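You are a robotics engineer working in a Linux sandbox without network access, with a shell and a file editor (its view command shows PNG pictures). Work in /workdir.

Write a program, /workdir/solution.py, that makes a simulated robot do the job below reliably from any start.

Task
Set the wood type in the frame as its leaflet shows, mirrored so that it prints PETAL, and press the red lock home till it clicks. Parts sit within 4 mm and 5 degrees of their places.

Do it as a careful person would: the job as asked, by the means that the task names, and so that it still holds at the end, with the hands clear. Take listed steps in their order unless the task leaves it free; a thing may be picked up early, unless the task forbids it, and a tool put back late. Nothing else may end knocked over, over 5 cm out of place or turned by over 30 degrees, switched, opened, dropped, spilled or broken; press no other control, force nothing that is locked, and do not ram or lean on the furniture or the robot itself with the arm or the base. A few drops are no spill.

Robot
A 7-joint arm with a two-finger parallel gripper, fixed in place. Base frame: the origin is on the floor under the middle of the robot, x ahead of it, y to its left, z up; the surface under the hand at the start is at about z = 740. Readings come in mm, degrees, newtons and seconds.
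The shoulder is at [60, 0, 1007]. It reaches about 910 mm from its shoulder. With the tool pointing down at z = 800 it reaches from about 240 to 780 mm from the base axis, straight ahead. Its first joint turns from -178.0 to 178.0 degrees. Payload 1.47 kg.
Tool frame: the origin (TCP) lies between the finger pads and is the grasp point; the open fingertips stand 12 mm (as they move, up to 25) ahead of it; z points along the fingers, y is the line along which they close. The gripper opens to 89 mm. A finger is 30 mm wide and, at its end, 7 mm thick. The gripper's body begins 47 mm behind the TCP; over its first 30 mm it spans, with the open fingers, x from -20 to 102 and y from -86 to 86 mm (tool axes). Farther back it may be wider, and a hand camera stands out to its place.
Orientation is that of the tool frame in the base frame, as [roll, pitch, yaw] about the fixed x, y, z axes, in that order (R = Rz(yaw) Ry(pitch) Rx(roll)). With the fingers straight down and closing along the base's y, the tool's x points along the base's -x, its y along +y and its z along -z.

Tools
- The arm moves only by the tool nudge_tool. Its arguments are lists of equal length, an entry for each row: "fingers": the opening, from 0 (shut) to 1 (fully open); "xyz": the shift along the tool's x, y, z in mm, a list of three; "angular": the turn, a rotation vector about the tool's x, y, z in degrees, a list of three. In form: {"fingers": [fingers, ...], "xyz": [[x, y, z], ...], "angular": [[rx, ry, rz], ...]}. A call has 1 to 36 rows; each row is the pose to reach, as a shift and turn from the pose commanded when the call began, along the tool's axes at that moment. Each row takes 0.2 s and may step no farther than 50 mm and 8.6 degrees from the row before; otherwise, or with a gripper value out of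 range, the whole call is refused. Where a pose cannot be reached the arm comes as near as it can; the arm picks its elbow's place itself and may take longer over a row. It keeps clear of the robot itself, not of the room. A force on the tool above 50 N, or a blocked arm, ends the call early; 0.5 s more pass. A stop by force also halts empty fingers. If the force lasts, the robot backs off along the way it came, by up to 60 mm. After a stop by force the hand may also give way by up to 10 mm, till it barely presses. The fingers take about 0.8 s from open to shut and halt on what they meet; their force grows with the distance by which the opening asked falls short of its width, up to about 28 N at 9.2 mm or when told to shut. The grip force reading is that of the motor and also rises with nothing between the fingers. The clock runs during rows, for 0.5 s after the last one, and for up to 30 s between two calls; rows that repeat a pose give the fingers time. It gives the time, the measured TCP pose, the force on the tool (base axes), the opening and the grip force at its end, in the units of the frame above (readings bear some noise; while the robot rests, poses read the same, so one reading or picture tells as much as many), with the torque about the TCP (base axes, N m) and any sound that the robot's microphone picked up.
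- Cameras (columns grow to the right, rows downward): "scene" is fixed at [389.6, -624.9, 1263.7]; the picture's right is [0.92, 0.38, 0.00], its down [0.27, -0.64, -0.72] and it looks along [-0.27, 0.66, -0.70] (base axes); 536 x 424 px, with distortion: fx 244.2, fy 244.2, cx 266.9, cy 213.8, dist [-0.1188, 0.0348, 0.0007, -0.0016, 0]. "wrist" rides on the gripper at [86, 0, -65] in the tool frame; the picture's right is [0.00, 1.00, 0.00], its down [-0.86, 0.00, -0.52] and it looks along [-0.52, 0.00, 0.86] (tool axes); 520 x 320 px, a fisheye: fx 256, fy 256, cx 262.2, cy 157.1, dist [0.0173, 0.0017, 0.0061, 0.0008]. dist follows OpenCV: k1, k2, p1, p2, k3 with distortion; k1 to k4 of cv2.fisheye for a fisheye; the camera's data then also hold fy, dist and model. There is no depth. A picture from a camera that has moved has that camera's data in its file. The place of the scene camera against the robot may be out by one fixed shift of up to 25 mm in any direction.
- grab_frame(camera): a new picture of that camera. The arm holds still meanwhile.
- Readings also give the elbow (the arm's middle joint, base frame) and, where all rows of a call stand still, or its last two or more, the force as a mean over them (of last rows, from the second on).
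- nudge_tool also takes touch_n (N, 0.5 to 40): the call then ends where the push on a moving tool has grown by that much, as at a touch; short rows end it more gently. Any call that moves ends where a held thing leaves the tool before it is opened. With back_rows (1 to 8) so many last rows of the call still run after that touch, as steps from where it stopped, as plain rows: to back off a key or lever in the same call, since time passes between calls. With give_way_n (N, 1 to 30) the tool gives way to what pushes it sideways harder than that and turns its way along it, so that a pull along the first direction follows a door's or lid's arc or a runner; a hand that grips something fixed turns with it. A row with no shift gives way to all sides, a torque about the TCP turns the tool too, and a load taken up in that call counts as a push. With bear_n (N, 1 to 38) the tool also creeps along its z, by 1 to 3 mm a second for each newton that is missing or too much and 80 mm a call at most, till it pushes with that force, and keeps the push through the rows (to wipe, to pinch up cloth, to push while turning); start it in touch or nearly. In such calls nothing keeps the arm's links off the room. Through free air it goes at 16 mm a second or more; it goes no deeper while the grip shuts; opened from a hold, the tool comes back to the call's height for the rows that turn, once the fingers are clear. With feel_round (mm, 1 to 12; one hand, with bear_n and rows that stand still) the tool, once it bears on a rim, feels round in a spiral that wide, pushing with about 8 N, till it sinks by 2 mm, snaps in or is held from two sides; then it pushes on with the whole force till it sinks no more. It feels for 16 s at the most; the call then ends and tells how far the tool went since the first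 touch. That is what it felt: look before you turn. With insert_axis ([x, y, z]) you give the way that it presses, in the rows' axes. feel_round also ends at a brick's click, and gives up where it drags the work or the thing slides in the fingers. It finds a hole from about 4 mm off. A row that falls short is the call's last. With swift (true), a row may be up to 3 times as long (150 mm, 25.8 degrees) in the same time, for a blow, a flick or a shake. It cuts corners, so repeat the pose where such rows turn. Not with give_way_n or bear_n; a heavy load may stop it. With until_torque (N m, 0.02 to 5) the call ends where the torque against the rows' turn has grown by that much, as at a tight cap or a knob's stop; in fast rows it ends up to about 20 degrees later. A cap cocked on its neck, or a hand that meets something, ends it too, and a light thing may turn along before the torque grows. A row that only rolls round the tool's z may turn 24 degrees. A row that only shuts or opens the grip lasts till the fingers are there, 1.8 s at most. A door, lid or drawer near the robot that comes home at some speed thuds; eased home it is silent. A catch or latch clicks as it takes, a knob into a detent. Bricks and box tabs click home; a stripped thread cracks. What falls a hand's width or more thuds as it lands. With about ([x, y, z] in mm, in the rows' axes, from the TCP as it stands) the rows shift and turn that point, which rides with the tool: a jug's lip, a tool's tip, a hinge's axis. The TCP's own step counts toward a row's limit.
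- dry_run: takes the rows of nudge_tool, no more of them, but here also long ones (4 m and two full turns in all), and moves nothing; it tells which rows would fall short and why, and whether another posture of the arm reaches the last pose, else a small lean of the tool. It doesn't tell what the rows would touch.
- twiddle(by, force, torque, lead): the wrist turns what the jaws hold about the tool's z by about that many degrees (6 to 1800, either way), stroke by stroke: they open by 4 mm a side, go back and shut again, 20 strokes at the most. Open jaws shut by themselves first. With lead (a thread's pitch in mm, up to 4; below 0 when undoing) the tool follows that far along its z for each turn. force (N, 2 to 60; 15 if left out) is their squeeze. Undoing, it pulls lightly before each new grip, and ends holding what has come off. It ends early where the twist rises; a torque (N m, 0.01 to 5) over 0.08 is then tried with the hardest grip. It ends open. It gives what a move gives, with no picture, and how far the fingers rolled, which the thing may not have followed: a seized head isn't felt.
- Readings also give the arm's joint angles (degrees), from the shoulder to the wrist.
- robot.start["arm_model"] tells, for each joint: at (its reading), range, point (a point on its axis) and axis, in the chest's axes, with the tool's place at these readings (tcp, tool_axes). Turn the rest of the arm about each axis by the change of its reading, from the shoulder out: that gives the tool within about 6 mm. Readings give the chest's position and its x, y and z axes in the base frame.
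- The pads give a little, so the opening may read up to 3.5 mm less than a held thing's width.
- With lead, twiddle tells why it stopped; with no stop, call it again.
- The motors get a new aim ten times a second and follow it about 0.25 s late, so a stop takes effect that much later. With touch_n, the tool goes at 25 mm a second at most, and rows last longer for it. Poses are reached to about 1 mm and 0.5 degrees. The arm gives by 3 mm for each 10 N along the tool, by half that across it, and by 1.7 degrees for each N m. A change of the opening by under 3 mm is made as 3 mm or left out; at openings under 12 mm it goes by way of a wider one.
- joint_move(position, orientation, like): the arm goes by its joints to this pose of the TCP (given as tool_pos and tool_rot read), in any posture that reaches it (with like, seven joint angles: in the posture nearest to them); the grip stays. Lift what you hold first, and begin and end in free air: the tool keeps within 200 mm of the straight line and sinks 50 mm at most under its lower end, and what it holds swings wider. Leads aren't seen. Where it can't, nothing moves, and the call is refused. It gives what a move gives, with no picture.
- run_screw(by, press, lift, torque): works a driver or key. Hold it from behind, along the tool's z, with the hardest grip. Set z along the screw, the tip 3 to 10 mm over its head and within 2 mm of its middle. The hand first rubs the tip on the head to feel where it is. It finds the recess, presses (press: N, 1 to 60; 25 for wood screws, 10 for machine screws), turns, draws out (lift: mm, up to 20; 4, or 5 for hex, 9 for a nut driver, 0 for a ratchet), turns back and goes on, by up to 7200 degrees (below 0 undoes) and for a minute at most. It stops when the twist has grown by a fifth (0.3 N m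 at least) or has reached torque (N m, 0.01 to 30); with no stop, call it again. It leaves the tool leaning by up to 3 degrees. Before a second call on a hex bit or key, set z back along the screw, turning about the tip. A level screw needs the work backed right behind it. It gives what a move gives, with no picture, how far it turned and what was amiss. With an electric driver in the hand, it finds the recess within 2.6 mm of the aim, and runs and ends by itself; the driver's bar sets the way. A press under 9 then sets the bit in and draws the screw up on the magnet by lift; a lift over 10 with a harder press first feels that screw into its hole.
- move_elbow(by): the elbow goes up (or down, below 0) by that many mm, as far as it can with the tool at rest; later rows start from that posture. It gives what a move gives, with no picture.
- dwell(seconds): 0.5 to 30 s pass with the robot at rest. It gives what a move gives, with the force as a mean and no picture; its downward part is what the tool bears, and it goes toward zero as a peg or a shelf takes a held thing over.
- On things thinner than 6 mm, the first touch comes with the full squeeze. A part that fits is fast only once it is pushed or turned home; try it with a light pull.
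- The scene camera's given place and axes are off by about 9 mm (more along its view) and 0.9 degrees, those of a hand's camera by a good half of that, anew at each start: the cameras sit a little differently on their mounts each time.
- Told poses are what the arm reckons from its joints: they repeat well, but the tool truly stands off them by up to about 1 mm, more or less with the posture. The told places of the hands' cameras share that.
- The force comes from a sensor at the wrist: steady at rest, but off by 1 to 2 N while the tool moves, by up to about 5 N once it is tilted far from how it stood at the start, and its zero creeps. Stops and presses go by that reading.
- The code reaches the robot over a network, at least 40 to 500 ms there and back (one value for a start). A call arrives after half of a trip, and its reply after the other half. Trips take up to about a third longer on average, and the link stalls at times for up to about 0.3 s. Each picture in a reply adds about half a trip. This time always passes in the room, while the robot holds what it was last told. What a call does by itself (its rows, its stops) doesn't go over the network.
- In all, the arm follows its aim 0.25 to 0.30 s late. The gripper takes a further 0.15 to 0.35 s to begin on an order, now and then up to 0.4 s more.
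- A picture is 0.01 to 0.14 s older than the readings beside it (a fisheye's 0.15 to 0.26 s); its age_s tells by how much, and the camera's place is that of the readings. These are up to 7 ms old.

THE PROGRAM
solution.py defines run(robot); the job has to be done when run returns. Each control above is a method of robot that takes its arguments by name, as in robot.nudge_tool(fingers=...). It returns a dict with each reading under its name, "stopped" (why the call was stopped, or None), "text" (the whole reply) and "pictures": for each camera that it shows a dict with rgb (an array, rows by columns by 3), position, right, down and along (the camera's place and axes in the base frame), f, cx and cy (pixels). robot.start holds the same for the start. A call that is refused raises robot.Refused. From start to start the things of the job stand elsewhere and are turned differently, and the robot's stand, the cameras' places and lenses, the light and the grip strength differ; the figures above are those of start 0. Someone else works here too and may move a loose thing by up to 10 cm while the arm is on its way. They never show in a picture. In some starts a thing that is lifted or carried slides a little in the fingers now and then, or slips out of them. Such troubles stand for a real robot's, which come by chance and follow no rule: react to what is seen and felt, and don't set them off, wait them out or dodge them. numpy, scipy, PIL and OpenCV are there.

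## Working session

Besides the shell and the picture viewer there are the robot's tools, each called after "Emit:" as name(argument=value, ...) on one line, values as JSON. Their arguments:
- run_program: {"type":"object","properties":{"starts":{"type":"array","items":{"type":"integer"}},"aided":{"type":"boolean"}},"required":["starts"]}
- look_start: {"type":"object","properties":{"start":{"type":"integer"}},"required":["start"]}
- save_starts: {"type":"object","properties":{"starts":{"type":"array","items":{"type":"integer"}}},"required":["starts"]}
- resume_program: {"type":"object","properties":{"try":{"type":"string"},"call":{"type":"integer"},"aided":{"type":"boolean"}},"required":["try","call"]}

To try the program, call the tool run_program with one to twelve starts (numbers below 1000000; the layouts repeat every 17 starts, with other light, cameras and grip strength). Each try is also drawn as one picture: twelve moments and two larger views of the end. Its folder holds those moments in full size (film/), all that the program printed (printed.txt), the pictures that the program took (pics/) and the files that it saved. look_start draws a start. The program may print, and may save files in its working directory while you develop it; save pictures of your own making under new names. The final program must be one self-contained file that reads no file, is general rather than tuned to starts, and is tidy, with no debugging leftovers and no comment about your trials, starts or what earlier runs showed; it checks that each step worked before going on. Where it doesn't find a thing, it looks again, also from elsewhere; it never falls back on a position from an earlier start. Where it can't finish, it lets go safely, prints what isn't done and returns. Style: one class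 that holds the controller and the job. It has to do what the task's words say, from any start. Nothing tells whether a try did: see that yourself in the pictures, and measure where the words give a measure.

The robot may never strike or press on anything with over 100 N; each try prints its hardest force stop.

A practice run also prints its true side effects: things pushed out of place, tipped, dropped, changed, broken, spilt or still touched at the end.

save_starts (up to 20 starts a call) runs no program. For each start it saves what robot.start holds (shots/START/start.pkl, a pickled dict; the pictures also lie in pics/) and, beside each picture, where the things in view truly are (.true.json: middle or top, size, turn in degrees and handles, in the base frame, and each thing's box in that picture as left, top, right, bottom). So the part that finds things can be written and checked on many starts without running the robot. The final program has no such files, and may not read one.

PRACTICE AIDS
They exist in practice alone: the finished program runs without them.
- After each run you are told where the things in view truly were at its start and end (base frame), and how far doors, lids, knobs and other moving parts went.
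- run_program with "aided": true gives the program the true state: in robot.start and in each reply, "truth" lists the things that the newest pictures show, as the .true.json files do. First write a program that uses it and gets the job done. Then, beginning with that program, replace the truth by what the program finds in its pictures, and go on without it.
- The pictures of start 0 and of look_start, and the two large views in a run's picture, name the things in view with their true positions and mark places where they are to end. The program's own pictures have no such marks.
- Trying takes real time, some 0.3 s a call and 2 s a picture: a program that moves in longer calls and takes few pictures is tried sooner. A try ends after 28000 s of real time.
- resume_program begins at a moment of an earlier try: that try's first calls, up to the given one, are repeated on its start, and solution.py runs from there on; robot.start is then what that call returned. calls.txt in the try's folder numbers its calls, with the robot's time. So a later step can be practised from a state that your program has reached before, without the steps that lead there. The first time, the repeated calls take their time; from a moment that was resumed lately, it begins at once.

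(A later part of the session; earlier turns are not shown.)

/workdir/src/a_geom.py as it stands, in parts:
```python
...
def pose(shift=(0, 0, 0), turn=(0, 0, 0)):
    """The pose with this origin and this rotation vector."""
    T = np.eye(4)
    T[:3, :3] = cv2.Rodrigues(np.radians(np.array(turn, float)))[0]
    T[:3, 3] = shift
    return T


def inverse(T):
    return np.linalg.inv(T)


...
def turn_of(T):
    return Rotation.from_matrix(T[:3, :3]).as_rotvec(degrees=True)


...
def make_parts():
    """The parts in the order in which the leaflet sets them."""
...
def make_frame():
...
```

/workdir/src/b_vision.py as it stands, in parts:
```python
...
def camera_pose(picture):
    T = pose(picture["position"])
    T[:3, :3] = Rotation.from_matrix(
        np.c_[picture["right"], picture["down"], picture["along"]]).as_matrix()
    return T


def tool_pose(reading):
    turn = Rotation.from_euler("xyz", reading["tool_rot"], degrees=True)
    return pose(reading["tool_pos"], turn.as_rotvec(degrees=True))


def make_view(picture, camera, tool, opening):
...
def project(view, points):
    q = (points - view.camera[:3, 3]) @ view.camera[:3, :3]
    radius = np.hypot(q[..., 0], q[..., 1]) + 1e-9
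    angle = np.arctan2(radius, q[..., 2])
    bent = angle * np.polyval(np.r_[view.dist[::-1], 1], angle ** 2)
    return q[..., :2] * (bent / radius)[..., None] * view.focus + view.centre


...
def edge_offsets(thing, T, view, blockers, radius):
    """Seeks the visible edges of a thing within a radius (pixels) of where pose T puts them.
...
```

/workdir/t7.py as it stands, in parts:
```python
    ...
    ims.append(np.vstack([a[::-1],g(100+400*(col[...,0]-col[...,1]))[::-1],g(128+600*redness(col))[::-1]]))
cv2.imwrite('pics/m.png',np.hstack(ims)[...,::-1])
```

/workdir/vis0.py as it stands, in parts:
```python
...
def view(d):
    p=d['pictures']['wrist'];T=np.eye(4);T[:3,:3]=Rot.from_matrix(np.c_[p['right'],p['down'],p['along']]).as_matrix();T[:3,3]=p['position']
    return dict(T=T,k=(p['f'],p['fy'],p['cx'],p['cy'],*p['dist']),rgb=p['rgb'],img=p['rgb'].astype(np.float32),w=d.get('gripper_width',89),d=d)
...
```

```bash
        return self.note(self.robot.joint_move(position=tool[:3, 3].tolist(), orientation=angles.tolist(),
                                               like=self.joints_for(tool).tolist()), tool)

    def sweep(self, start, goal):
        """The poses on a way by the joints from one pose to another, at travelling height."""
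        first, last = self.joints_for(start), self.joints_for(goal)
        if last is None:
            return None
        if first is None:
            first = np.array(self.reading["joint angles"])
        fine = [self.forward(first + share * (last - first))[0] for share in np.linspace(0, 1, 120)]
        heights = np.linspace(start[2, 3], goal[2, 3], len(fine))
        path = [start]
        for T, height in zip(fine, heights):
            T[2, 3] = height
            distance, angle = apart(path[-1], self.lifted(T))
            if distance > 29 or angle > 5.8:
                path.append(self.lifted(T))
        return path[1:] + [goal]

    def drawn_in(self, tool):
        """A pose nearer to the robot and higher, from which the hand can turn freely."""
        azimuth = self.azimuth(tool[:3, 3])
        bearing = np.clip((yaw_of(tool) - azimuth) % 360, 25, 335)
        return self.polar(min(470, norm((tool[:3, 3] - self.shoulder)[:2])), azimuth, bearing, 160)

    def polar(self, radius, azimuth, bearing, height):
        x, y, _ = self.shoulder + apply(pose(turn=(0, 0, azimuth)), (radius, 0, 0))
        return placed(facing(azimuth + bearing), (x, y, self.table + height))

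    def travel(self, goal):
        """Rises, and goes round the tall things to a pose, or above it if it lies low."""
        start, goal = self.lifted(self.aim), self.lifted(goal)
        tall = [thing for thing in (self.leaflet, self.clutter) if thing.pose is not None]
        near, far, routes = self.drawn_in(start), self.drawn_in(goal), []
        for stops in ((), (near,), (far,), (near, far)):
            legs = [self.sweep(a, b) for a, b in zip((start, *stops), (*stops, goal))]
            if all(legs):
                path = [T for leg in legs for T in leg]
                routes.append((min(self.clearance(self.hand(T), tall) for T in path), path))
                if routes[-1][0] > 0:
                    break
        room, path = max(routes, key=lambda route: route[0], default=(-np.inf, None))
        if room <= 0: dbg("  route room", room)  #DBG
        if room < -8:
            return False
        if self.move(start, *path):
            return True
        if not self.reading["stopped"] and abs(self.reading["joint angles"][2]) > 10:
            safe = self.drawn_in(self.aim)
            return self.move(raised(self.aim, 30)) and self.reset_posture(safe) and self.travel(goal)
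        return False

    # ------------------------------------------------------------ looking

    def look(self):
        picture = self.robot.grab_frame(camera="wrist")["pictures"]["wrist"]
        camera = camera_pose(picture)
        return make_view(picture, camera @ self.correction, camera @ inverse(self.mount),
                         self.reading["gripper_width"])

    def viewpoint(self, point, bearing, lean=0.0):
        """A free pose from which the camera shows a point, or None."""
        radius, azimuth = norm((point - self.shoulder)[:2]), self.azimuth(point)
        sheet = solids(self.leaflet, self.leaflet.pose, 5.0)
        for rise, back in product((0, 70), (0, 40, -50, 80, 120, 160)):
            tool = self.polar(radius - back, azimuth, bearing, VIEW_HEIGHT + rise)
            tool = self.lifted(tool @ pose(turn=(0, -lean, 0)))
            camera = tool @ self.mount
            x, y, z = apply(inverse(camera), point)
            if (abs(x) < 1.2 * z and -0.55 * z < y < 0.4 * z
                    and not hidden(camera[:3, 3], point[None], sheet)[0]
                    and self.clearance(self.hand(tool), self.things()) > 3
                    and self.joints_for(tool) is not None):
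                return tool
        return None

    def look_around(self, point):
        """Yields views of a point from one side after the other."""
        self.opening = self.opening if self.held else OPEN
        tools = [self.viewpoint(point, bearing) for bearing in BEARINGS]
        if sum(tool is not None for tool in tools) < 3:
            tools += [self.viewpoint(point, bearing) for bearing in (90, 270, 20, 340)]
        tools = [tool for tool in tools if tool is not None]
        while tools:
            roll = self.reading["joint angles"][6]
            tools.sort(key=lambda tool: abs(self.joints_for(tool)[6] - roll))
            if self.travel(tools.pop(0)):
                yield self.look()

    def survey(self, rings):
        self.opening = self.opening if self.held else OPEN
        return [self.look() for radius, bearing, azimuths in rings for azimuth in azimuths
                if self.travel(self.polar(radius, azimuth, bearing, SURVEY_HEIGHT))]

    # ------------------------------------------------------------ finding the fixed things

    def find_leaflet(self, views):
        points = grid((300, -560), (980, 560), self.table + 2, 4)
        channels = [mosaic(views, points)[0] @ YELLOWNESS]
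        score, T = match_pattern(channels, points, 4, leaflet_pattern, 260, range(-130, -49, 2))[0]
        self.leaflet.pose = T
        dbg("leaflet", round(score, 2), T)  #DBG
        return score > 0.6

    def find_frame(self, views):
        """Seeks the frame anywhere in the views; its red mark tells its ends apart."""
        points = grid(*AREA, self.table + 15, 4)
        sheet = solids(self.leaflet, self.leaflet.pose)
        colours = mosaic(views, points, sheet)[0]
        score, T = match_pattern([colours @ BRIGHTNESS, colours @ YELLOWNESS], points, 4,
                                 frame_pattern, 144, range(0, 180, 5))[0]
        dbg("frame", round(score, 2), T)  #DBG
        if score < 0.4:
            return False
        mark = grid(np.subtract(LOCK_MARK, 10), np.add(LOCK_MARK, 10), -3, 2)
        T = max((T, T @ HALF_TURNS[1]),
                key=lambda T: (mosaic(views, apply(T, mark), sheet)[0] @ REDNESS).mean())
        T[2, 3] = self.table
        views = nearest_views(views, raised(T, 20), sheet)
        self.place_frame(fit(self.frame, T, views, (10, 10, 0.5, 0.1, 0.1, 5), sheet, 8).pose)
        return True

    def place_frame(self, T):
        """Notes the frame's pose; the parts in it go along."""
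        for part in self.parts:
            if part.is_set:
                part.pose = T @ inverse(self.frame.pose) @ part.pose
        self.frame.pose = T

    def track_frame(self, views, doubt=4.0):
        """Refines the frame's pose. False if it isn't where it was."""
        guess = levelled(placed(self.frame.pose, (*self.frame.pose[:2, 3], self.table)))
        blockers = self.blockers(self.frame)
        if self.held:
            blockers += solids(self.held, views[-1].tool @ inverse(self.grip.tool), 1.5)
        result = fit(self.frame, guess, views, (doubt, doubt, 0.4, 0.1, 0.1, doubt / 2), blockers,
                     radius=2 * doubt)
        dbg("  track", round(result.share, 2), round(result.found), inverse(guess) @ result.pose)  #DBG
        if result.share < 0.5 or result.found < 25:
            return False
        self.place_frame(result.pose)
        return True

    def locate_frame(self):
        """Finds the frame again, near its last place or else anywhere."""
        for attempt in range(3):
            views = list(islice(self.look_around(raised(self.frame.pose, 15)[:3, 3]), 2))
            if self.track_frame(views) or self.find_frame(views) and self.track_frame(views):
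                return
            self.find_frame(self.survey(SECOND_SURVEY if attempt else SURVEY))
        raise RuntimeError("the frame can't be found")

    def calibrate(self):
        """Fits the camera's place on the hand, and the table's height, to views of the frame."""
        middle, views = raised(self.frame.pose, 15)[:3, 3], []
        for bearing, lean in ((35, 0), (90, -35), (145, 0), (215, 0), (270, -35), (325, 0)):
            tool = self.viewpoint(middle, bearing, lean)
            if tool is not None and self.travel(tool):
                views.append(self.look())
        guess, blockers = self.frame.pose, self.blockers(self.frame)
        result = fit(self.frame, guess, views, (10, 10, 5, 0.2, 0.2, 3), blockers, 14, mount=True)
        dbg("calib", len(views), round(result.share, 2), result.pose, result.correction)  #DBG
        if len(views) < 4 or result.share < 0.6:
            return False
        self.correction = self.correction @ result.correction
        self.frame.pose, self.table = result.pose, result.pose[2, 3]
        return True

    def map_table(self, views):
        """Notes cloth that lies about as an obstacle, and spots of bare table to work on."""
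        points = grid(*AREA, self.table + 10, 5)
        known = solids(self.leaflet, self.leaflet.pose, 15) + solids(self.frame, self.frame.pose, 8)
        colours, seen = mosaic(views, points, known)
        warmth, red = (blurred(colours @ mix, 0.8) for mix in (WARMTH, REDNESS))
        warmth, red = warmth - np.median(warmth[seen]), red - np.median(red[seen])

        cloth = cv2.morphologyEx(np.uint8(seen & (warmth < -0.13) & (red < 0.03)), cv2.MORPH_OPEN, disc(5))
        inside = 5 * cv2.distanceTransform(cloth | np.uint8(~seen), cv2.DIST_L2, 3)
        if cloth.any():
            tops = points + np.minimum(15 + 1.3 * inside, 105)[..., None] * UP
            self.clutter.pose, self.clutter.cloud = np.eye(4), tops[cloth > 0][::2]

        light = blurred(colours @ BRIGHTNESS, 0.8)
        bare = seen & (np.abs(warmth) < 0.11) & (np.abs(red) < 0.13)
        bare &= cv2.morphologyEx(light, cv2.MORPH_GRADIENT, disc(3)) < 0.22
        room = 5 * cv2.distanceTransform(np.uint8(bare), cv2.DIST_L2, 3)
        radius = norm((points - self.shoulder)[..., :2])
        merit = np.minimum(room, 90) - 0.06 * norm(points - self.frame.pose[:3, 3])
        merit[(room < 40) | (radius < 340) | (radius > 620)] = -np.inf
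        self.spots = []
        while len(self.spots) < 14 and np.isfinite(merit.max()):
            at = np.unravel_index(merit.argmax(), merit.shape)
            self.spots.append(points[at] - 10 * UP)
            merit[norm(points - points[at]) < 60] = -np.inf
        self.bare = cKDTree(points[~bare][:, :2])
        dbg_map(self, colours, bare, cloth, points)  #DBG

    # ------------------------------------------------------------ finding the parts

    def guesses(self, part, views, area, thorough):
        """Poses at which the views hint that a part may lie."""
        fixed = solids(self.leaflet, self.leaflet.pose, 5.0)
        guesses = [] if part.pose is None else [part.pose]
        if part.name == "bar":
            points = grid(*area, self.table + 16, 3)
            colours = mosaic(views, points, fixed)[0]
            for _, T in match_pattern([colours @ REDNESS, colours @ WARMTH], points, 3,
                                      bar_pattern, 111, range(0, 180, 3)):
                guesses += [raised(T, dz) @ pose(turn=(roll, 0, 0))
                            for dz in (-8, -2, 6) for roll in (0, 90)]
            return guesses
        if part.ink is not None:
            for height in (26, 48) if thorough else (26,):
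                for view in views:
                    if height not in view.glyphs:
                        view.glyphs[height] = find_glyphs(view, self.bank, self.table + height, fixed)
                hits = sorted((hit for view in views for hit in view.glyphs[height]
                               if hit[1] == part.name), key=lambda hit: -hit[0])
                guesses += [raised(T, part.half[2] - INK_HEIGHT) for _, _, T in hits[:4]]
        if thorough or part.ink is None:
            others = [other for other in self.parts if other is not part and other.pose is not None]
            middles = [point for strength, point in find_patches(views, part.tint, *area, self.table, fixed)
                       if strength > (0.25 if part.ink is None else 0.05)
                       and all(box_distance(other.pose, other.half, point) > 2 for other in others)]
            for middle in middles[:3]:
                if nearest_views(views, pose(middle)):
                    guesses += [T @ flip for T in box_poses(part, middle, views) for flip in HALF_TURNS[::len(part.flips)]]
        return guesses

    def examine(self, part, guess, views, sigma=(5, 5, 5, 12, 12, 12), radius=6):
        """Fits a part near a guess. Returns the fit if it is convincing, else None."""
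        blockers = self.blockers(part)
        views = nearest_views(views, guess, solids(self.leaflet, self.leaflet.pose))
        result = fit(part, guess, views, sigma, blockers, radius)
        ink = None if part.ink is None else ink_match(part, result.pose, views, blockers)
        bottom = lowest(solids(part, result.pose)) - self.table
        dbg_fit(self, part, result, ink, views)  #DBG
        if result.share < 0.4 or result.found < 15 or not -4 < bottom < 40:
            return None
        if part.ink is not None and (upright(result.pose) if ink is None else ink < 0.8):
            return None
        return result

    def recognise(self, part, views, area=AREA, thorough=False):
        """Seeks a part in the views and notes its pose. False if they don't show it."""
        results = [self.examine(part, guess, views)
                   for guess in self.guesses(part, views, area, thorough)]
        best = max(filter(None, results), key=lambda result: result.evidence, default=None)
        if best is None:
            dbg("not seen", part.name, len(views), thorough)  #DBG
            return False
        T = max((best.pose @ flip for flip in part.flips), key=lambda T: round(T[2, 2]))
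        part.pose = levelled(T) if tilt_of(T) < 3 else T
        if part.spot is not None and norm((T[:3, 3] - part.spot)[:2]) > 25:
            part.spot = None
        dbg("seen", part.name, len(views), round(best.share, 2), round(best.found), T, "up", up_axis(T), "tilt", round(tilt_of(T), 1))  #DBG
        return True

    def locate(self, part):
        """Finds a part from close by, looking farther afield if it isn't at its last place."""
        surveys = [SECOND_SURVEY, SURVEY, SECOND_SURVEY]
        for _ in range(7):
            if part.pose is not None:
                middle = part.pose[:3, 3]
                area, looks = (middle[:2] - 220, middle[:2] + 220), self.look_around(middle)
                views = list(islice(looks, 2))
                found = views and self.recognise(part, views, area) and upright(part.pose)
                if not found:
                    views += looks
                    found = views and self.recognise(part, views, area, thorough=True)
                if found and norm((part.pose[:3, 3] - middle)[:2]) < 45:
                    return views
                if found:
                    continue
            if not surveys:
                break
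            views = self.survey(surveys.pop(0))
            self.recognise(part, views) or self.recognise(part, views, thorough=True)
        raise RuntimeError(f"the part {part.name} can't be found")

    def in_slot(self, part):
        """Whether a part lies in its place. The lock may still stand proud."""
        for flip in part.flips:
            offset = inverse(self.frame.pose @ part.slot) @ part.pose @ flip
            x, y, z = offset[:3, 3]
            if norm(turn_of(offset)) < 20 and norm(offset[:3, 3]) < 20: dbg("  offset", part.name, offset)  #DBG
            if (abs(x) < 2.2 and abs(y) < 2.2 and -2.5 < z < (6.5 if part.name == "lock" else 2.5)
                    and norm(turn_of(offset)) < 3.5):
                return True
        return False

    # ------------------------------------------------------------ planning

    def room_for(self, tool, opening, things, floor):
        """How freely the empty hand gets to a pose and away again; negative if it can't."""
        if lowest(self.hand(tool, opening)) < self.table + floor:
            return -1.0
        poses = (tool, tool @ APPROACH, raised(tool @ APPROACH, 25))
        room = min(self.clearance(self.hand(T, opening), things) for T in poses)
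        return room if room < 0 or all(self.joints_for(T) is not None for T in poses[::2]) else -1.0

    def can_pick(self, part, T, grip, on_spot, room):
        """Whether a grip has room, and with which opening the fingers should come."""
        floor = 0.8 if on_spot else BOARD_RIM + 0.5
        for gap in (14, 7):
            grip.opening = grip.width + gap
            if self.room_for(T @ grip.tool, grip.opening, self.things(part), floor) > room:
                return True
        return False

    def plan_setting(self, part, T, on_spot):
        """A grip that takes a part from pose T straight into its slot, or None."""
        others = [thing for thing in self.things(part, self.frame) if not getattr(thing, "is_set", False)]
        options = []
        for flip in part.flips:
            for grip in setting_grips(part, T @ flip):
                tool = self.frame.pose @ part.slot @ grip.tool
                grip.tool, grip.flip = flip @ grip.tool, flip
                if (self.room_for(tool, grip.width + 6, others, 0) > 0
                        and self.can_pick(part, T, grip, on_spot, 0)):
                    rolls = [self.joints_for(pose_)[6] for pose_ in (T @ grip.tool, tool)]
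                    cost = abs(rolls[0] - rolls[1]) + abs(rolls[0] - self.reading["joint angles"][6])
                    options.append((cost, grip))
        return min(options, key=lambda option: option[0], default=(0, None))[1]

    def resting(self, part, grip, T, spot):
        """Pose T brought down on a spot till the part or a finger meets the table, if it's free."""
        T = placed(T, spot)
        fingers = self.hand(T @ grip.tool, grip.width + 5)
        T = raised(T, self.table - min(lowest(solids(part, T)), lowest(fingers) - 1.0))
        things = self.things(part)
        low = np.vstack([apply(T, part.cloud[::20])] + [box_surface(*solid, 15.0) for solid in self.hand(T @ grip.tool, grip.width + 5)])
        low = low[low[:, 2] < self.table + BOARD_RIM + 4]
        if (self.bare.query(low[:, :2])[0].min() > 15 and self.clearance(solids(part, T), things) > 25
                and self.room_for(T @ grip.tool, grip.width + 5, things, 0.5) > 3):
            return T
        return None

    def turned_to_spot(self, part, grip, T, spot):
        """Yields the poses, turned from T about the vertical, in which a part can be put on a spot."""
        for turn in sorted(range(-180, 180, 20), key=abs):
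            swing = self.azimuth(spot) - self.azimuth(T[:3, 3]) + turn
            goal = self.resting(part, grip, pose(turn=(0, 0, swing)) @ T, spot)
            if goal is not None:
                yield goal

    def plan_rolling(self, part, T, spot):
        """A grip and a goal that tip a part on a spot toward upright, or None."""
        for grip, roll in rolling_grips(part, T):
            if self.can_pick(part, T, grip, True, 2):
                rolled = levelled(T) @ grip.stance @ roll @ inverse(grip.stance)
                grip.goal = next(self.turned_to_spot(part, grip, rolled, spot), None)
                if grip.goal is not None:
                    return grip
        return None

    def plan_moving(self, part):
        """A grip and a goal on a bare spot from which a part can be set or rolled, or None."""
        for room in (3, 0):
            grips = (grip for grip in moving_grips(part, part.pose)
                     if self.can_pick(part, part.pose, grip, part.spot is not None, room))
            for grip in islice(grips, 4):
                for spot in self.spots:
                    for grip.goal in self.turned_to_spot(part, grip, levelled(part.pose), spot):
                        if (self.plan_setting(part, grip.goal, True) if upright(part.pose)
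                                else self.plan_rolling(part, grip.goal, spot)):
                            return grip
        return None

    def plan(self, part):
        on_spot = part.spot is not None
        if upright(part.pose):
            grip = self.plan_setting(part, part.pose, on_spot)
        else:
            grip = on_spot and self.plan_rolling(part, part.pose, part.spot)
        return grip or self.plan_moving(part)

    # ------------------------------------------------------------ handling

    def pick(self, part, grip):
        """Takes a part after a last look at it. False if it has gone or wasn't caught."""
        self.opening = grip.opening
        hover = part.pose @ grip.tool @ APPROACH
        if not (self.travel(hover) and self.creep(hover, step=5.0)):
            return False
        result = self.examine(part, part.pose, [self.look()], (3, 3, 0.3, 0.3, 0.3, 4), 5)
        if result is None or apart(result.pose, part.pose)[0] > 5:
            dbg("gone", part.name)  #DBG
            return False
        dbg("  refine", inverse(part.pose) @ result.pose)  #DBG
        part.pose = result.pose
        tool = part.pose @ grip.tool
        if self.creep(tool @ pose((0, 0, -18)), tool, step=3.0):
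            self.set_opening(max(0.0, grip.width - 10.5))
            dbg("  grip", part.name, grip.width, self.reading["gripper_width"], self.reading["grip_force"], self.reading["contact_force"])  #DBG
            if -4 < self.reading["gripper_width"] - grip.width < 1.5:
                self.held, self.grip, part.spot = part, grip, None
                return self.move(raised(self.aim, 12), step=4.0)
            self.set_opening(grip.opening)
        self.move(self.aim @ APPROACH, step=10.0)
        return False

    def release(self, gap):
        """Opens the fingers a little and draws them back."""
        part, self.held = self.held, None
        part.pose = self.aim @ inverse(self.grip.tool)
        self.set_opening(self.grip.width + gap)
        self.move(self.aim @ pose((0, 0, -10)), self.aim @ APPROACH, step=8.0)

    def put_down(self, goal):
        """Sets the held part down on the table."""
        part, tool = self.held, goal @ self.grip.tool
        if self.travel(tool) and self.creep(raised(tool, 10), step=5.0):
            self.creep(tool, step=1.5)
        if self.held and self.aim[2, 3] < tool[2, 3] + 20:
            self.release(5)
            part.spot = np.r_[goal[:2, 3], self.table]

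    def measure_held(self, doubt):
        """Measures the frame and the held part in one picture. False if either isn't as expected."""
        part, grip, view = self.held, self.grip, self.look()
        guess = view.tool @ inverse(grip.tool)
        result = fit(part, guess, [view], (doubt, 0.5, doubt / 2, 0.5, 1.5 * doubt, 0.7),
                     radius=3 * doubt, axes=view.tool[:3, :3])
        dbg("  held", round(result.share, 2), round(result.found), inverse(guess) @ result.pose)  #DBG
        dbg_fit(self, part, result, None, [view])  #DBG
        if result.share < 0.4:
            return False
        grip.tool = inverse(result.pose) @ view.tool
        if self.track_frame([view], doubt):
            return True
        self.locate_frame()
        return False

    def insert(self, part):
        """Lowers the held part into the frame beside its neighbours and slides it up to them."""
        def tool(x, y, z):
            return self.frame.pose @ pose((x, y, z)) @ part.slot @ inverse(self.grip.flip) @ self.grip.tool

        x, y = {"bar": (0, -5), "lock": (0.5, -2)}.get(part.name, (2.5, -2))
        for shift in (0.2, -0.5, 0.9, 0.2):
            if not (self.held and self.travel(tool(x, y, 0)) and self.measure_held(4.0)
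                    and self.creep(tool(x, y, 30), tool(x, y, 11), step=3.0) and self.measure_held(1.5)):
                continue
            way = (shift, y) if part.name == "bar" else (x, shift)
            self.creep(tool(*way, 11), tool(*way, 0.3), step=1.0)
            height = self.aim[2, 3] - tool(0, 0, 0)[2, 3]
            dbg("  down", round(height, 1), self.reading["contact_force"])  #DBG
            if self.held and height < (6.0 if part.name == "lock" else 2.5):
                if part.name != "lock":
                    self.creep(tool(0, 0.1, max(0.3, height + 0.3 * (height > 0.8))), step=0.7)
                    dbg("  slid", inverse(tool(0, 0, 0)) @ self.aim, self.reading["contact_force"])  #DBG
                if self.held:
                    self.release(6)
                return

    def set_aside(self):
        """Puts the held part on a bare spot."""
        T = levelled(self.aim @ inverse(self.grip.tool))
        for spot in self.spots:
            for goal in islice(self.turned_to_spot(self.held, self.grip, T, spot), 1):
                self.put_down(goal)
                if not self.held:
                    return
        raise RuntimeError(f"there is no place to put the part {self.held.name} down")

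    def make_room(self, part):
        """Moves the nearest loose part away from one that can't be gripped. False if there's none."""
        others = [other for other in self.parts if other is not part and not other.is_set
                  and other.pose is not None and other.spot is None]
        for other in sorted(others, key=lambda other: apart(other.pose, part.pose)[0])[:2]:
            self.locate(other)
            grip = self.plan_moving(other)
            if grip:
                if self.pick(other, grip):
                    self.put_down(grip.goal)
                return True
        return False

    def set_part(self, part):
        for _ in range(14):
            if self.held:
                self.set_aside()
            views = self.locate(part)
            if apart(part.pose, self.frame.pose)[0] < 130:
                self.track_frame(views) or self.locate_frame()
                if self.in_slot(part):
                    part.is_set = True
                    return
            grip = self.plan(part)
            dbg_plan(self, part, grip)  #DBG
            if not grip:
                if not self.make_room(part):
                    break
            elif self.pick(part, grip):
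                self.insert(part) if grip.goal is None else self.put_down(grip.goal)
        raise RuntimeError(f"the part {part.name} can't be set")

    def press_lock(self, lock):
        """Presses on the lock's button with the shut fingers, harder each time, till it clicks."""
        self.opening, self.clicked = 0.0, False
        top = lock.pose @ pose((0, 0, lock.half[2] + BUTTON_HEIGHT))
        top = placed(self.frame.pose, top[:3, 3])
        tools = [top @ pose((shift, 0, finger_reach(0))) @ facing(yaw)
                 for yaw, shift in ((90, 0), (-90, 0), (0, 7), (180, 7))]
        tool = next((T for T in tools if self.room_for(T, 1, [self.leaflet], 0) > 0), None)
        if tool is not None and self.travel(tool) and self.creep(raised(tool, 8), step=4.0):
            self.creep(raised(tool, -2), step=1.0)
            dbg("  touch", self.aim[2, 3] - tool[2, 3], self.reading["contact_force"])  #DBG
            for force in (12, 24, 38):
                if not self.clicked:
                    self.send([self.aim] * 12, bear_n=force)
                    dbg("  press", force, self.aim[2, 3] - tool[2, 3], self.reading["text"])  #DBG
            self.move(raised(tool, 25), step=8.0)

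    # ------------------------------------------------------------ the job

    def explore(self):
        """Surveys the table, calibrates the camera and notes where everything lies."""
        radius, bearing, azimuths = SURVEY[0]
        self.reset_posture(self.polar(radius, azimuths[0], bearing, SURVEY_HEIGHT + 50))
        views = []
        for rings in (SURVEY, SECOND_SURVEY, SURVEY):
            views = views[-11:] + self.survey(rings)
            if self.find_leaflet(views) and self.find_frame(views) and self.calibrate():
                break
        else:
            raise RuntimeError("the frame and its leaflet can't be found")
        for view in views:
            view.camera = view.camera @ self.correction
        self.find_leaflet(views)
        self.map_table(views)
        missing = [part for part in self.parts if not self.recognise(part, views)]
        if missing:
            views += self.survey(SECOND_SURVEY)
            for part in missing:
                self.recognise(part, views)

    def check_line(self):
        """The names of the parts that aren't seen to sit in their places."""
        views = list(islice(self.look_around(raised(self.frame.pose, 20)[:3, 3]), 4))
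        self.track_frame(views)
        amiss = []
        for part in self.parts:
            result = self.examine(part, part.pose, views, (2, 2, 2, 3, 3, 3), 4)
            part.pose = result.pose if result else part.pose
            if not (result and self.in_slot(part)):
                amiss.append(part.name)
        return amiss

    def let_go(self):
        """Lowers whatever is held till it touches, and takes the hand clear."""
        if self.held:
            self.creep(raised(self.aim, self.table - lowest(self.hand(self.aim))))
        if self.held:
            self.release(6)
        self.opening = OPEN
        self.travel(self.drawn_in(self.aim)) or self.move(raised(self.aim, 40))

    def run(self):
        lock = self.parts[-1]
        try:
            self.explore()
            for part in self.parts:
                self.set_part(part)
            for _ in range(3):
                self.press_lock(lock)
                if self.clicked:
                    break
                self.locate_frame()
                self.locate(lock)
            else:
                raise RuntimeError("the lock doesn't click")
            amiss = self.check_line()
            print("Not seen in place: " + ", ".join(amiss) if amiss else "The line is set and locked.")
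        except (RuntimeError, self.robot.Refused) as error:
            left = [part.name for part in self.parts if not part.is_set]
            print(f"Not done: {error}. Still to set: {', '.join(left) or 'nothing'}; the lock isn't home.")
        self.let_go()


def run(robot):
    robot = DebugRobot(robot)  #DBG
    TypeSetter(robot).run()
    robot.close()  #DBG
E
sed -i 's/^from itertools import product/from itertools import islice, product/' src/a_geom.py
cat > src/d_debug.py <<'E'


import pickle, time, traceback
_LOG = open("log.txt", "w")
_STATE = dict(t=0, n=0, fits=[], job=None)
def _fmt(a):
    if isinstance(a, np.ndarray) and a.shape == (4, 4):
        r = turn_of(a)
        return "[%.1f %.1f %.1f | %.1f %.1f %.1f]" % (*a[:3, 3], *r)
    if isinstance(a, np.ndarray): return np.array2string(a, precision=1, suppress_small=True)
    return str(a)
def dbg(*a):
    _LOG.write("%3d %5.0f " % (_STATE["n"], _STATE["t"]) + " ".join(_fmt(x) for x in a) + "\n"); _LOG.flush()
def dbg_fit(job, part, result, ink, views):
    _STATE["fits"].append((_STATE["n"], part.name, result.pose, result.share, result.found, ink))
def dbg_map(job, colours, bare, cloth, points):
    im = np.clip(np.exp(colours) - 8, 0, 255).astype(np.uint8)
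    m = im.copy(); m[bare] = m[bare] // 2 + np.uint8([0, 0, 127]); m[cloth > 0] = (255, 0, 255)
    for i, s in enumerate(job.spots):
        cv2.circle(m, (int((s[0] - points[0, 0, 0]) / 5), int((s[1] - points[0, 0, 1]) / 5)), 3 if i == 0 else 1, (255, 0, 0), -1)
    cv2.imwrite("map.png", np.hstack([im, m])[::-1, :, ::-1])
def dbg_plan(job, part, grip):
    if not grip: return dbg("PLAN", part.name, "none")
    T = part.pose @ grip.tool
    dbg("PLAN", part.name, "set" if grip.goal is None else "put " + _fmt(grip.goal[:3, 3]), "w", grip.width, "open", grip.opening,
        "lean %.0f" % np.degrees(np.arccos(min(1, -T[2, 2]))), "q", job.joints_for(T), "" if grip.goal is None else job.joints_for(grip.goal @ grip.tool))
class DebugRobot:
    def __init__(s, robot):
        s.r = robot; s.start = robot.start; s.Refused = robot.Refused; s.calls = []; s.t0 = time.process_time()
        s.f = open("calls.pkl", "wb"); pickle.dump(robot.start, s.f)
    def __getattr__(s, name):
        def call(**kw):
            _STATE["n"] += 1
            try: r = getattr(s.r, name)(**kw)
            except s.Refused as e:
                dbg("REFUSED", name, e); pickle.dump((name, kw, str(e)), s.f); s.f.flush(); raise
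            _STATE["t"] = r.get("time_s", _STATE["t"])
            slim = {k: v for k, v in r.items() if k != "pictures"}
            slim["pictures"] = {c: {**p, "rgb": cv2.imencode(".png", np.asarray(p["rgb"]))[1]} for c, p in r.get("pictures", {}).items()}
            pickle.dump((name, kw, slim), s.f); s.f.flush()
            extra = [l for l in r["text"].split("\n") if name != "grab_frame" and l.split(":")[0] not in r]
            if extra and not r["stopped"]: dbg("  text", extra)
            return r
        return call
    def close(s):
        dbg("END cpu %.0f" % (time.process_time() - s.t0)); pickle.dump(_STATE["fits"], open("fits.pkl", "wb"))
E
cat > build.sh <<'E'
#!/bin/bash
# build.sh [final]
cd /workdir
if [ "$1" = final ]; then cat src/a_geom.py src/b_vision.py src/c_job.py | grep -v '#DBG' > solution.py
else cat src/a_geom.py src/b_vision.py src/c_job.py src/d_debug.py > solution.py; fi
python3 -m py_compile solution.py && wc -l solution.py
E
chmod +x build.sh; cp solution.py survey_dev.py; ./build.sh; python3 -c "
exec(open('src/a_geom.py').read())
T=facing(0,25);print(T.round(2)); print((pose(turn=(0,90,0))@T).round(2), facing(0,-65).round(2)); print((facing(0)@pose(turn=(0,35,0))).round(2),facing(0,-35).round(2))"; python3 -m pyflakes solution.py
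```

```text
1470 solution.py
[[-0.91  0.    0.42  0.  ]
 [ 0.    1.    0.    0.  ]
 [-0.42  0.   -0.91  0.  ]
 [ 0.    0.    0.    1.  ]]
[[-0.42  0.   -0.91  0.  ]
 [ 0.    1.    0.    0.  ]
 [ 0.91  0.   -0.42  0.  ]
 [ 0.    0.    0.    1.  ]] [[-0.42  0.   -0.91  0.  ]
 [ 0.    1.    0.    0.  ]
 [ 0.91  0.   -0.42  0.  ]
 [ 0.    0.    0.    1.  ]]
[[-0.82  0.   -0.57  0.  ]
 [ 0.    1.    0.    0.  ]
 [ 0.57  0.   -0.82  0.  ]
 [ 0.    0.    0.    1.  ]] [[-0.82  0.   -0.57  0.  ]
 [ 0.    1.    0.    0.  ]
 [ 0.57  0.   -0.82  0.  ]
 [ 0.    0.    0.    1.  ]]
python3.13: No module named pyflakes
```

```bash
cd /workdir && wc -l src/* && grep -n "^def \|^class " solution.py | awk -F'[:(]' '{print $2}' | sort | uniq -d
```

```text
  375 src/a_geom.py
  316 src/b_vision.py
  733 src/c_job.py
   46 src/d_debug.py
 1470 total
```

Emit:
run_program(starts=[0])

```text
start 0: the program ran to its end; ended at 1252 s after 658 calls; force stops 0; side effects: none; picture: runs/008_start0/film.png
truly, at the start (base frame, mm): type frame middle [545.0, -35.0, 749.0], turned -88.0 degrees; fern ornament block middle [520.0, -295.0, 758.0], turned -90.0 degrees; letter l block middle [415.0, -111.0, 752.0], turned 21.0 degrees; letter a block middle [596.0, 303.0, 758.0], turned -45.0 degrees; letter t block middle [533.0, 161.0, 758.0], turned 137.0 degrees; letter e block middle [654.0, -89.0, 752.0], turned 59.0 degrees; letter p block middle [529.0, 240.0, 758.0], turned -89.0 degrees; tulip ornament block middle [614.0, 207.0, 758.0], turned -89.0 degrees; spacing bar middle [610.0, -295.0, 754.0], turned -90.0 degrees; red spring lock middle [417.0, -251.0, 749.0], turned -81.0 degrees; type block board middle [573.0, 241.0, 744.0], turned -89.0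 degrees
truly, at the end (base frame, mm): type frame middle [544.0, -35.0, 749.0], turned -87.0 degrees; fern ornament block middle [532.0, 44.0, 762.0], turned -87.0 degrees; letter l block middle [533.0, 19.0, 762.0], turned -87.0 degrees; letter a block middle [535.0, -5.0, 762.0], turned -86.0 degrees; letter t block middle [533.0, 161.0, 758.0], turned 137.0 degrees; letter e block middle [400.0, 15.0, 752.0], turned 70.0 degrees; letter p block middle [529.0, 240.0, 758.0], turned -89.0 degrees; tulip ornament block middle [614.0, 207.0, 758.0], turned -89.0 degrees; spacing bar middle [562.0, -34.0, 758.0], turned -87.0 degrees; red spring lock middle [417.0, -251.0, 749.0], turned -81.0 degrees; type setting leaflet middle [800.0, -19.0, 873.0], turned -87.0 degrees; type block board middle [573.0, 241.0, 744.0], turned -89.0 degrees; type lock board middle [565.0, -295.0, 744.0], turned -90.0 degrees
Not done: the part A can't be set. Still to set: A, T, E, P, tulip, lock; the lock isn't home.
```

```bash
cd /workdir && cut -c1-200 runs/008_start0/log.txt | head -120
```

```text
 23    33 leaflet 0.83 [708.0 -20.0 742.0 | 0.0 0.0 -86.0]
 23    33 frame 0.72 [546.0 -36.0 755.0 | 0.0 0.0 95.0]
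 35    57 calib 6 0.81 [545.8 -35.6 739.3 | 0.0 0.2 -87.6] [3.2 -5.4 7.7 | 0.4 -0.0 -0.5]
 35    57 leaflet 0.82 [704.0 -24.0 741.3 | 0.0 0.0 -86.0]
 35    57 seen bar 11 0.77 400 [610.9 -296.0 753.6 | -2.9 -2.4 89.9] up (2, np.float64(1.0)) tilt 3.4
 35    57 seen fern 11 0.89 123 [521.0 -295.1 756.5 | 1.3 1.2 -89.7] up (2, np.float64(1.0)) tilt 1.6
 35    57 seen L 11 0.95 257 [415.6 -111.6 751.1 | -0.2 -0.2 21.2] up (2, np.float64(1.0)) tilt 0.3
 35    57 seen A 11 0.92 262 [596.8 303.0 757.2 | 0.1 0.2 -45.2] up (2, np.float64(1.0)) tilt 0.3
 35    57 seen T 11 0.95 285 [533.3 160.6 756.8 | 0.7 0.6 137.2] up (2, np.float64(1.0)) tilt 0.7
 35    57 seen E 11 0.88 307 [654.4 -88.9 751.1 | -0.1 -0.3 59.3] up (2, np.float64(1.0)) tilt 0.3
 35    57 seen P 11 0.98 284 [528.9 239.4 757.2 | 0.3 -0.2 -88.4] up (2, np.float64(1.0)) tilt 0.3
 35    57 seen tulip 11 0.91 206 [615.1 206.2 757.3 | 0.3 -0.1 -88.3] up (2, np.float64(1.0)) tilt 0.2
 35    57 seen lock 11 0.89 236 [417.5 -251.1 747.8 | -73.8 62.6 76.1] up (0, np.float64(-1.0)) tilt 2.7
 39    76 seen bar 2 0.91 313 [610.5 -295.3 753.1 | -0.4 -0.7 89.9] up (2, np.float64(1.0)) tilt 0.7
 39    76 PLAN bar set w 14.0 open 28.0 lean 0 q [ -26.6   40.7    0.    90.5   -0.    48.7 -116.5] 
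 42    82   refine [-0.2 0.1 0.1 | -0.0 -0.2 -0.0]
 44    87   grip bar 14.0 14.0 23.9 [0.2, 0.0, 0.1]
 47    92   held 0.84 52 [1.4 -0.2 5.6 | -0.1 0.7 0.2]
 47    92   track 0.8 201 [0.2 -0.0 -0.3 | 0.0 -0.0 0.0]
 49    96   held 0.82 36 [-1.2 0.3 -0.4 | -0.0 2.4 0.2]
 49    96   track 0.69 163 [-0.4 -0.2 0.2 | -0.0 0.0 -0.2]
 50    97   stop stopped in row 4: the force on the tool changed by as much as was asked; the commanded pose now lies on the row's line, as far along as the tool got 9.1 0.3 [-0.1, 2.0, 0.4] 14.0
 50    97   down 9.4 [-0.1, 2.0, 0.4]
 52    99   held 0.92 42 [2.2 0.4 -1.7 | -0.1 -0.4 -0.2]
 52    99   track 0.81 148 [0.0 0.1 -0.1 | -0.0 0.0 0.1]
 53   102   stop stopped in row 12: the force on the tool changed by as much as was asked; the commanded pose now lies on the row's line, as far along as the tool got 1.0 0.2 [0.1, 0.8, 0.1] 14.0
 55   104   held 0.96 44 [-0.0 0.1 -1.7 | -0.0 -0.5 -0.1]
 55   104   track 0.85 153 [-0.0 0.0 -0.3 | 0.0 0.0 0.0]
 57   107   held 0.95 43 [0.3 0.1 -0.1 | -0.0 -0.9 -0.1]
 57   107   track 0.82 169 [0.2 -0.1 0.2 | -0.0 0.0 -0.1]
 58   109   stop stopped in row 10: the force on the tool changed by as much as was asked; the commanded pose now lies on the row's line, as far along as the tool got 6.9 0.4 [0.2, 0.0, -0.4] 14.0
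 58   109   down 7.2 [0.2, 0.0, -0.4]
 60   111   held 0.96 44 [-0.2 0.1 -0.9 | -0.0 0.3 -0.1]
 60   111   track 0.85 175 [-0.2 0.0 0.0 | -0.0 0.0 0.1]
 62   114   held 0.95 44 [0.1 -0.0 -0.1 | 0.0 -0.3 -0.0]
 62   114   track 0.83 163 [-0.0 0.1 0.0 | 0.0 0.0 -0.0]
 63   117   stop stopped in row 14: the force on the tool changed by as much as was asked; the commanded pose now lies on the row's line, as far along as the tool got 2.9 0.4 [0.3, -0.3, 1.1] 14.0
 63   117   down 3.0 [0.3, -0.3, 1.1]
 66   124   stop stopped in row 8: the force on the tool changed by as much as was asked; the commanded pose now lies on the row's line, as far along as the tool got 1.9 0.3 [0.0, -0.4, 1.1] 14.0
 72   135 seen bar 2 0.92 321 [401.4 12.6 746.8 | -0.5 -1.0 118.8] up (2, np.float64(1.0)) tilt 0.9
 72   135 PLAN bar set w 14.0 open 28.0 lean 0 q [   5.2   -1.4    0.   157.1   -0.    24.3 -113.6] 
 75   142   refine [-0.3 -0.4 -0.3 | -0.0 0.1 0.2]
 77   146   grip bar 14.0 14.0 23.9 [0.1, -0.2, -0.2]
 80   151   held 0.98 61 [1.1 0.5 1.7 | -0.0 0.6 0.2]
 80   151   track 0.81 220 [-0.0 -0.2 -0.0 | -0.0 0.0 0.1]
 82   154   held 1.0 62 [0.0 0.1 -0.3 | 0.0 -1.5 -0.2]
 82   154   track 0.77 154 [0.0 -0.0 0.2 | -0.0 0.0 -0.1]
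 83   157   stop stopped in row 12: the force on the tool changed by as much as was asked; the commanded pose now lies on the row's line, as far along as the tool got 1.3 0.2 [0.3, 0.7, 0.5] 14.0
 83   157   down 1.4 [0.3, 0.7, 0.5]
 84   160   slid [0.1 -0.2 -1.7 | 0.1 0.0 0.0] [-2.7, 2.1, -0.2]
 90   172 seen bar 2 0.97 278 [563.7 -34.8 757.3 | -1.0 -1.3 92.2] up (2, np.float64(1.0)) tilt 1.4
 90   172   track 0.77 590 [0.3 0.3 0.1 | -0.1 0.1 0.1]
 90   172   offset bar [-0.1 -0.3 -0.1 | 0.1 -0.1 -0.2]
 94   180 seen fern 2 0.83 178 [520.5 -295.3 757.1 | -0.6 -0.2 -89.8] up (2, np.float64(1.0)) tilt 0.5
 94   180 PLAN fern set w 34.0 open 48.0 lean 0 q [ -32.8   28.6    0.   109.8   -0.    41.6 -123. ] 
 97   184   refine [-0.4 0.1 -0.0 | -0.0 -0.1 -0.5]
 99   189   grip fern 34.0 34.1 24.9 [0.1, -0.4, 0.5]
102   194   held 0.59 74 [-0.0 -0.6 0.5 | -0.1 -2.5 0.4]
102   194   track 0.84 174 [0.4 -0.6 0.1 | -0.0 -0.1 -0.1]
104   198   held 0.65 84 [-0.4 0.0 0.3 | -0.0 0.4 0.1]
104   198   track 0.75 120 [-0.3 0.3 0.1 | -0.0 -0.0 -0.0]
105   202   down 0.8 [-0.8, -0.1, 3.1]
106   203   slid [-0.2 0.1 -1.4 | -0.0 -0.0 -0.0] [-1.0, -1.2, 2.9]
112   215 seen fern 2 0.84 186 [536.1 41.8 761.3 | 0.1 -0.6 -88.1] up (2, np.float64(1.0)) tilt 0.6
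112   215   track 0.82 447 [0.0 -0.1 0.0 | -0.1 0.0 0.1]
112   215   offset fern [1.3 0.9 0.7 | 0.1 -0.0 -0.4]
116   222 seen L 2 0.95 173 [415.9 -111.7 750.9 | 0.6 -0.4 21.0] up (2, np.float64(1.0)) tilt 0.7
116   222 PLAN L set w 34.0 open 48.0 lean 0 q [-16.8   4.3   0.  148.   -0.   27.7 -37.7] 
119   229   refine [-0.3 0.0 0.1 | 0.0 0.0 -0.1]
121   234   grip L 34.0 34.1 23.5 [0.5, -0.1, 0.2]
124   240   held 0.61 47 [1.6 1.0 2.3 | -0.0 1.0 0.1]
124   240   track 0.97 129 [0.0 0.0 0.0 | -0.0 0.0 0.0]
126   244   held 0.64 50 [0.3 0.1 0.3 | 0.1 0.2 0.2]
126   244   track 0.95 103 [0.3 0.2 0.1 | 0.0 0.0 -0.0]
127   247   stop stopped in row 15: the force on the tool changed by as much as was asked; the commanded pose now lies on the row's line, as far along as the tool got 3.0 0.3 [-0.1, 0.0, 0.2] 34.1
127   247   down 3.2 [-0.1, 0.0, 0.2]
129   249   held 0.61 48 [0.1 0.0 -0.0 | 0.0 -0.4 -0.0]
129   249   track 0.98 128 [0.0 0.1 0.1 | -0.0 0.0 0.0]
131   252   held 0.68 53 [0.1 0.1 0.2 | 0.1 0.5 0.1]
131   252   track 0.94 102 [-0.2 -0.2 0.2 | 0.0 0.0 0.0]
132   255   stop stopped in row 14: the force on the tool changed by as much as was asked; the commanded pose now lies on the row's line, as far along as the tool got 3.2 0.5 [0.6, -0.1, 0.3] 34.1
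132   255   down 3.4 [0.6, -0.1, 0.3]
134   257   held 0.63 49 [0.2 0.0 0.1 | 0.0 -0.2 -0.0]
134   257   track 0.97 126 [0.0 -0.0 0.1 | 0.0 0.0 0.0]
136   260   held 0.7 55 [0.0 0.0 0.1 | 0.0 0.3 0.0]
136   260   track 0.94 101 [0.0 0.1 0.2 | 0.0 0.0 0.0]
137   263   stop stopped in row 14: the force on the tool changed by as much as was asked; the commanded pose now lies on the row's line, as far along as the tool got 3.3 0.4 [-0.3, 0.4, 0.2] 34.1
137   263   down 3.6 [-0.3, 0.4, 0.2]
139   265   held 0.64 50 [-0.2 -0.1 -0.3 | 0.0 -0.4 -0.0]
139   265   track 0.98 128 [0.0 0.0 0.0 | -0.0 0.0 -0.0]
141   268   held 0.7 54 [0.1 0.0 0.2 | 0.1 0.3 0.0]
141   268   track 0.94 101 [-0.2 -0.1 0.1 | 0.0 0.0 0.0]
142   271   stop stopped in row 14: the force on the tool changed by as much as was asked; the commanded pose now lies on the row's line, as far along as the tool got 3.6 0.3 [0.0, 0.4, 0.1] 34.1
142   271   down 3.9 [0.0, 0.4, 0.1]
145   278   stop stopped in row 6: the force on the tool changed by as much as was asked; the commanded pose now lies on the row's line, as far along as the tool got 3.8 0.1 [0.2, 0.7, 0.6] 34.1
151   289 seen L 2 0.97 195 [399.7 17.1 751.3 | -0.2 -0.5 -87.5] up (2, np.float64(1.0)) tilt 0.4
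151   289 PLAN L set w 34.0 open 48.0 lean 0 q [  1.7  -1.9   0.  155.6  -0.   26.2  89.2] 
154   295   refine [-0.1 -0.1 0.1 | 0.0 -0.0 -0.3]
156   299   grip L 34.0 34.1 25.9 [-0.1, 0.6, -0.3]
159   303   held 0.59 45 [1.3 1.0 2.1 | -0.0 0.9 0.1]
159   303   track 0.98 128 [0.0 -0.2 0.2 | 0.0 0.0 0.0]
161   307   held 0.61 47 [0.4 0.1 0.4 | 0.1 0.3 0.2]
161   307   track 0.93 100 [0.1 0.2 0.2 | 0.0 0.0 -0.0]
162   310   stop stopped in row 15: the force on the tool changed by as much as was asked; the commanded pose now lies on the row's line, as far along as the tool got 2.3 0.2 [0.3, -0.2, 0.0] 34.1
162   310   down 2.6 [0.3, -0.2, 0.0]
164   312   held 0.63 49 [0.7 0.1 0.7 | 0.1 0.2 0.0]
164   312   track 0.98 127 [0.0 -0.0 0.2 | 0.0 0.0 0.1]
166   315   held 0.68 53 [-0.0 0.0 0.0 | 0.1 0.2 0.1]
166   315   track 0.89 97 [0.2 0.1 0.2 | 0.0 0.0 -0.0]
167   318   stop stopped in row 13: the force on the tool changed by as much as was asked; the commanded pose now lies on the row's line, as far along as the tool got 3.4 0.2 [-0.3, -0.2, 0.4] 34.1
167   318   down 3.6 [-0.3, -0.2, 0.4]
169   320   held 0.63 49 [0.0 -0.0 -0.0 | 0.0 -0.2 -0.0]
169   320   track 0.98 128 [0.0 -0.1 0.1 | 0.0 0.0 0.0]
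171   323   held 0.66 51 [0.0 -0.0 0.1 | 0.0 0.2 0.0]
171   323   track 0.92 101 [-0.2 -0.1 0.1 | 0.0 0.0 0.0]
172   326   stop stopped in row 14: the force on the tool changed by as much as was asked; the commanded pose now lies on the row's line, as far along as the tool got 3.5 0.2 [0.3, 0.2, 0.3] 34.1
172   326   down 3.8 [0.3, 0.2, 0.3]
174   328   held 0.64 50 [0.0 0.0 -0.1 | 0.0 -0.2 -0.1]
174   328   track 0.98 128 [-0.0 -0.1 -0.3 | -0.0 0.0 0.0]
176   331   held 0.67 52 [-0.0 0.0 0.1 | 0.0 0.2 0.0]
```

View /workdir/runs/008_start0/map.png

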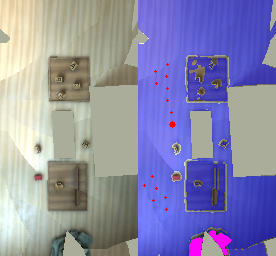

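```bash
cd /workdir && cat > rp.py <<'E'
"""offline helpers: load a run's calls"""
import pickle,glob,sys,os,json
_src=lambda:''.join(open('/workdir/src/'+f).read() for f in('a_geom.py','b_vision.py','c_job.py'))
exec('\n'.join(l for l in _src().split('\n') if '#DBG' not in l))
np.set_printoptions(precision=2,suppress=True,linewidth=170)
def fmt(a): return "[%.2f %.2f %.2f | %.2f %.2f %.2f]"%(*a[:3,3],*turn_of(a))
def load(run):
    run=glob.glob('/workdir/runs/'+run+'*')[0] if not os.path.isdir('/workdir/runs/'+run) else '/workdir/runs/'+run
    f=open(run+'/calls.pkl','rb');start=pickle.load(f);C=[None]
    while True:
        try: C.append(pickle.load(f))
        except EOFError: break
    return start,C,run
def getview(start,C,n,corr=np.eye(4)):
    mount=inverse(tool_pose(start))@camera_pose(start['pictures']['wrist'])
    p=dict(C[n][2]['pictures']['wrist']);p['rgb']=cv2.imdecode(p['rgb'],1);c=camera_pose(p)
    k=n-1
    while C[k][0]=='grab_frame':k-=1
    return make_view(p,c@corr,c@inverse(mount),C[k][2]['gripper_width'])
def overlay(view,items,centre=None,half=60,zoom=5,gain=1.0):
    im=np.clip(view.image*gain,0,255).astype(np.uint8)
    if centre is None: x0=y0=0;sub=im
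    else:
        u,v=project(view,np.array(centre));x0=int(np.clip(u-half,0,520-2*half));y0=int(np.clip(v-half,0,320-2*half));sub=im[y0:y0+2*half,x0:x0+2*half]
    big=cv2.resize(sub,None,fx=zoom,fy=zoom,interpolation=cv2.INTER_CUBIC)
    for thing,T,col in items:
        pts=edge_offsets(thing,T,view,[],2)[0]
        for u,v in project(view,pts): cv2.circle(big,(int((u-x0+.5)*zoom),int((v-y0+.5)*zoom)),1,col,-1)
    return big
def save(ims,cols=3,name='pics/m.png'):
    while len(ims)%cols: ims.append(np.zeros_like(ims[0]))
    cv2.imwrite('/workdir/'+name,np.vstack([np.hstack(ims[i:i+cols]) for i in range(0,len(ims),cols)])[...,::-1])
PARTS={p.name:p for p in make_parts()};FRAME=make_frame()
E
cat > t9.py <<'E'
from rp import *
start,C,run=load('008');fits=pickle.load(open(run+'/fits.pkl','rb'))
corr=pose((3.2,-5.4,7.7),(0.4,0,-0.5));ims=[]
for n in (47,102,119,124,126,131):
    f=[f for f in fits if f[0]==n][-1];v=getview(start,C,n,corr)
    ims.append(overlay(v,[(PARTS[f[1]],f[2],(0,255,0))],f[2][:3,3],100 if n==47 else 50,2.5 if n==47 else 5))
save(ims)
E
python3 t9.py
```

```text
(no output)
```

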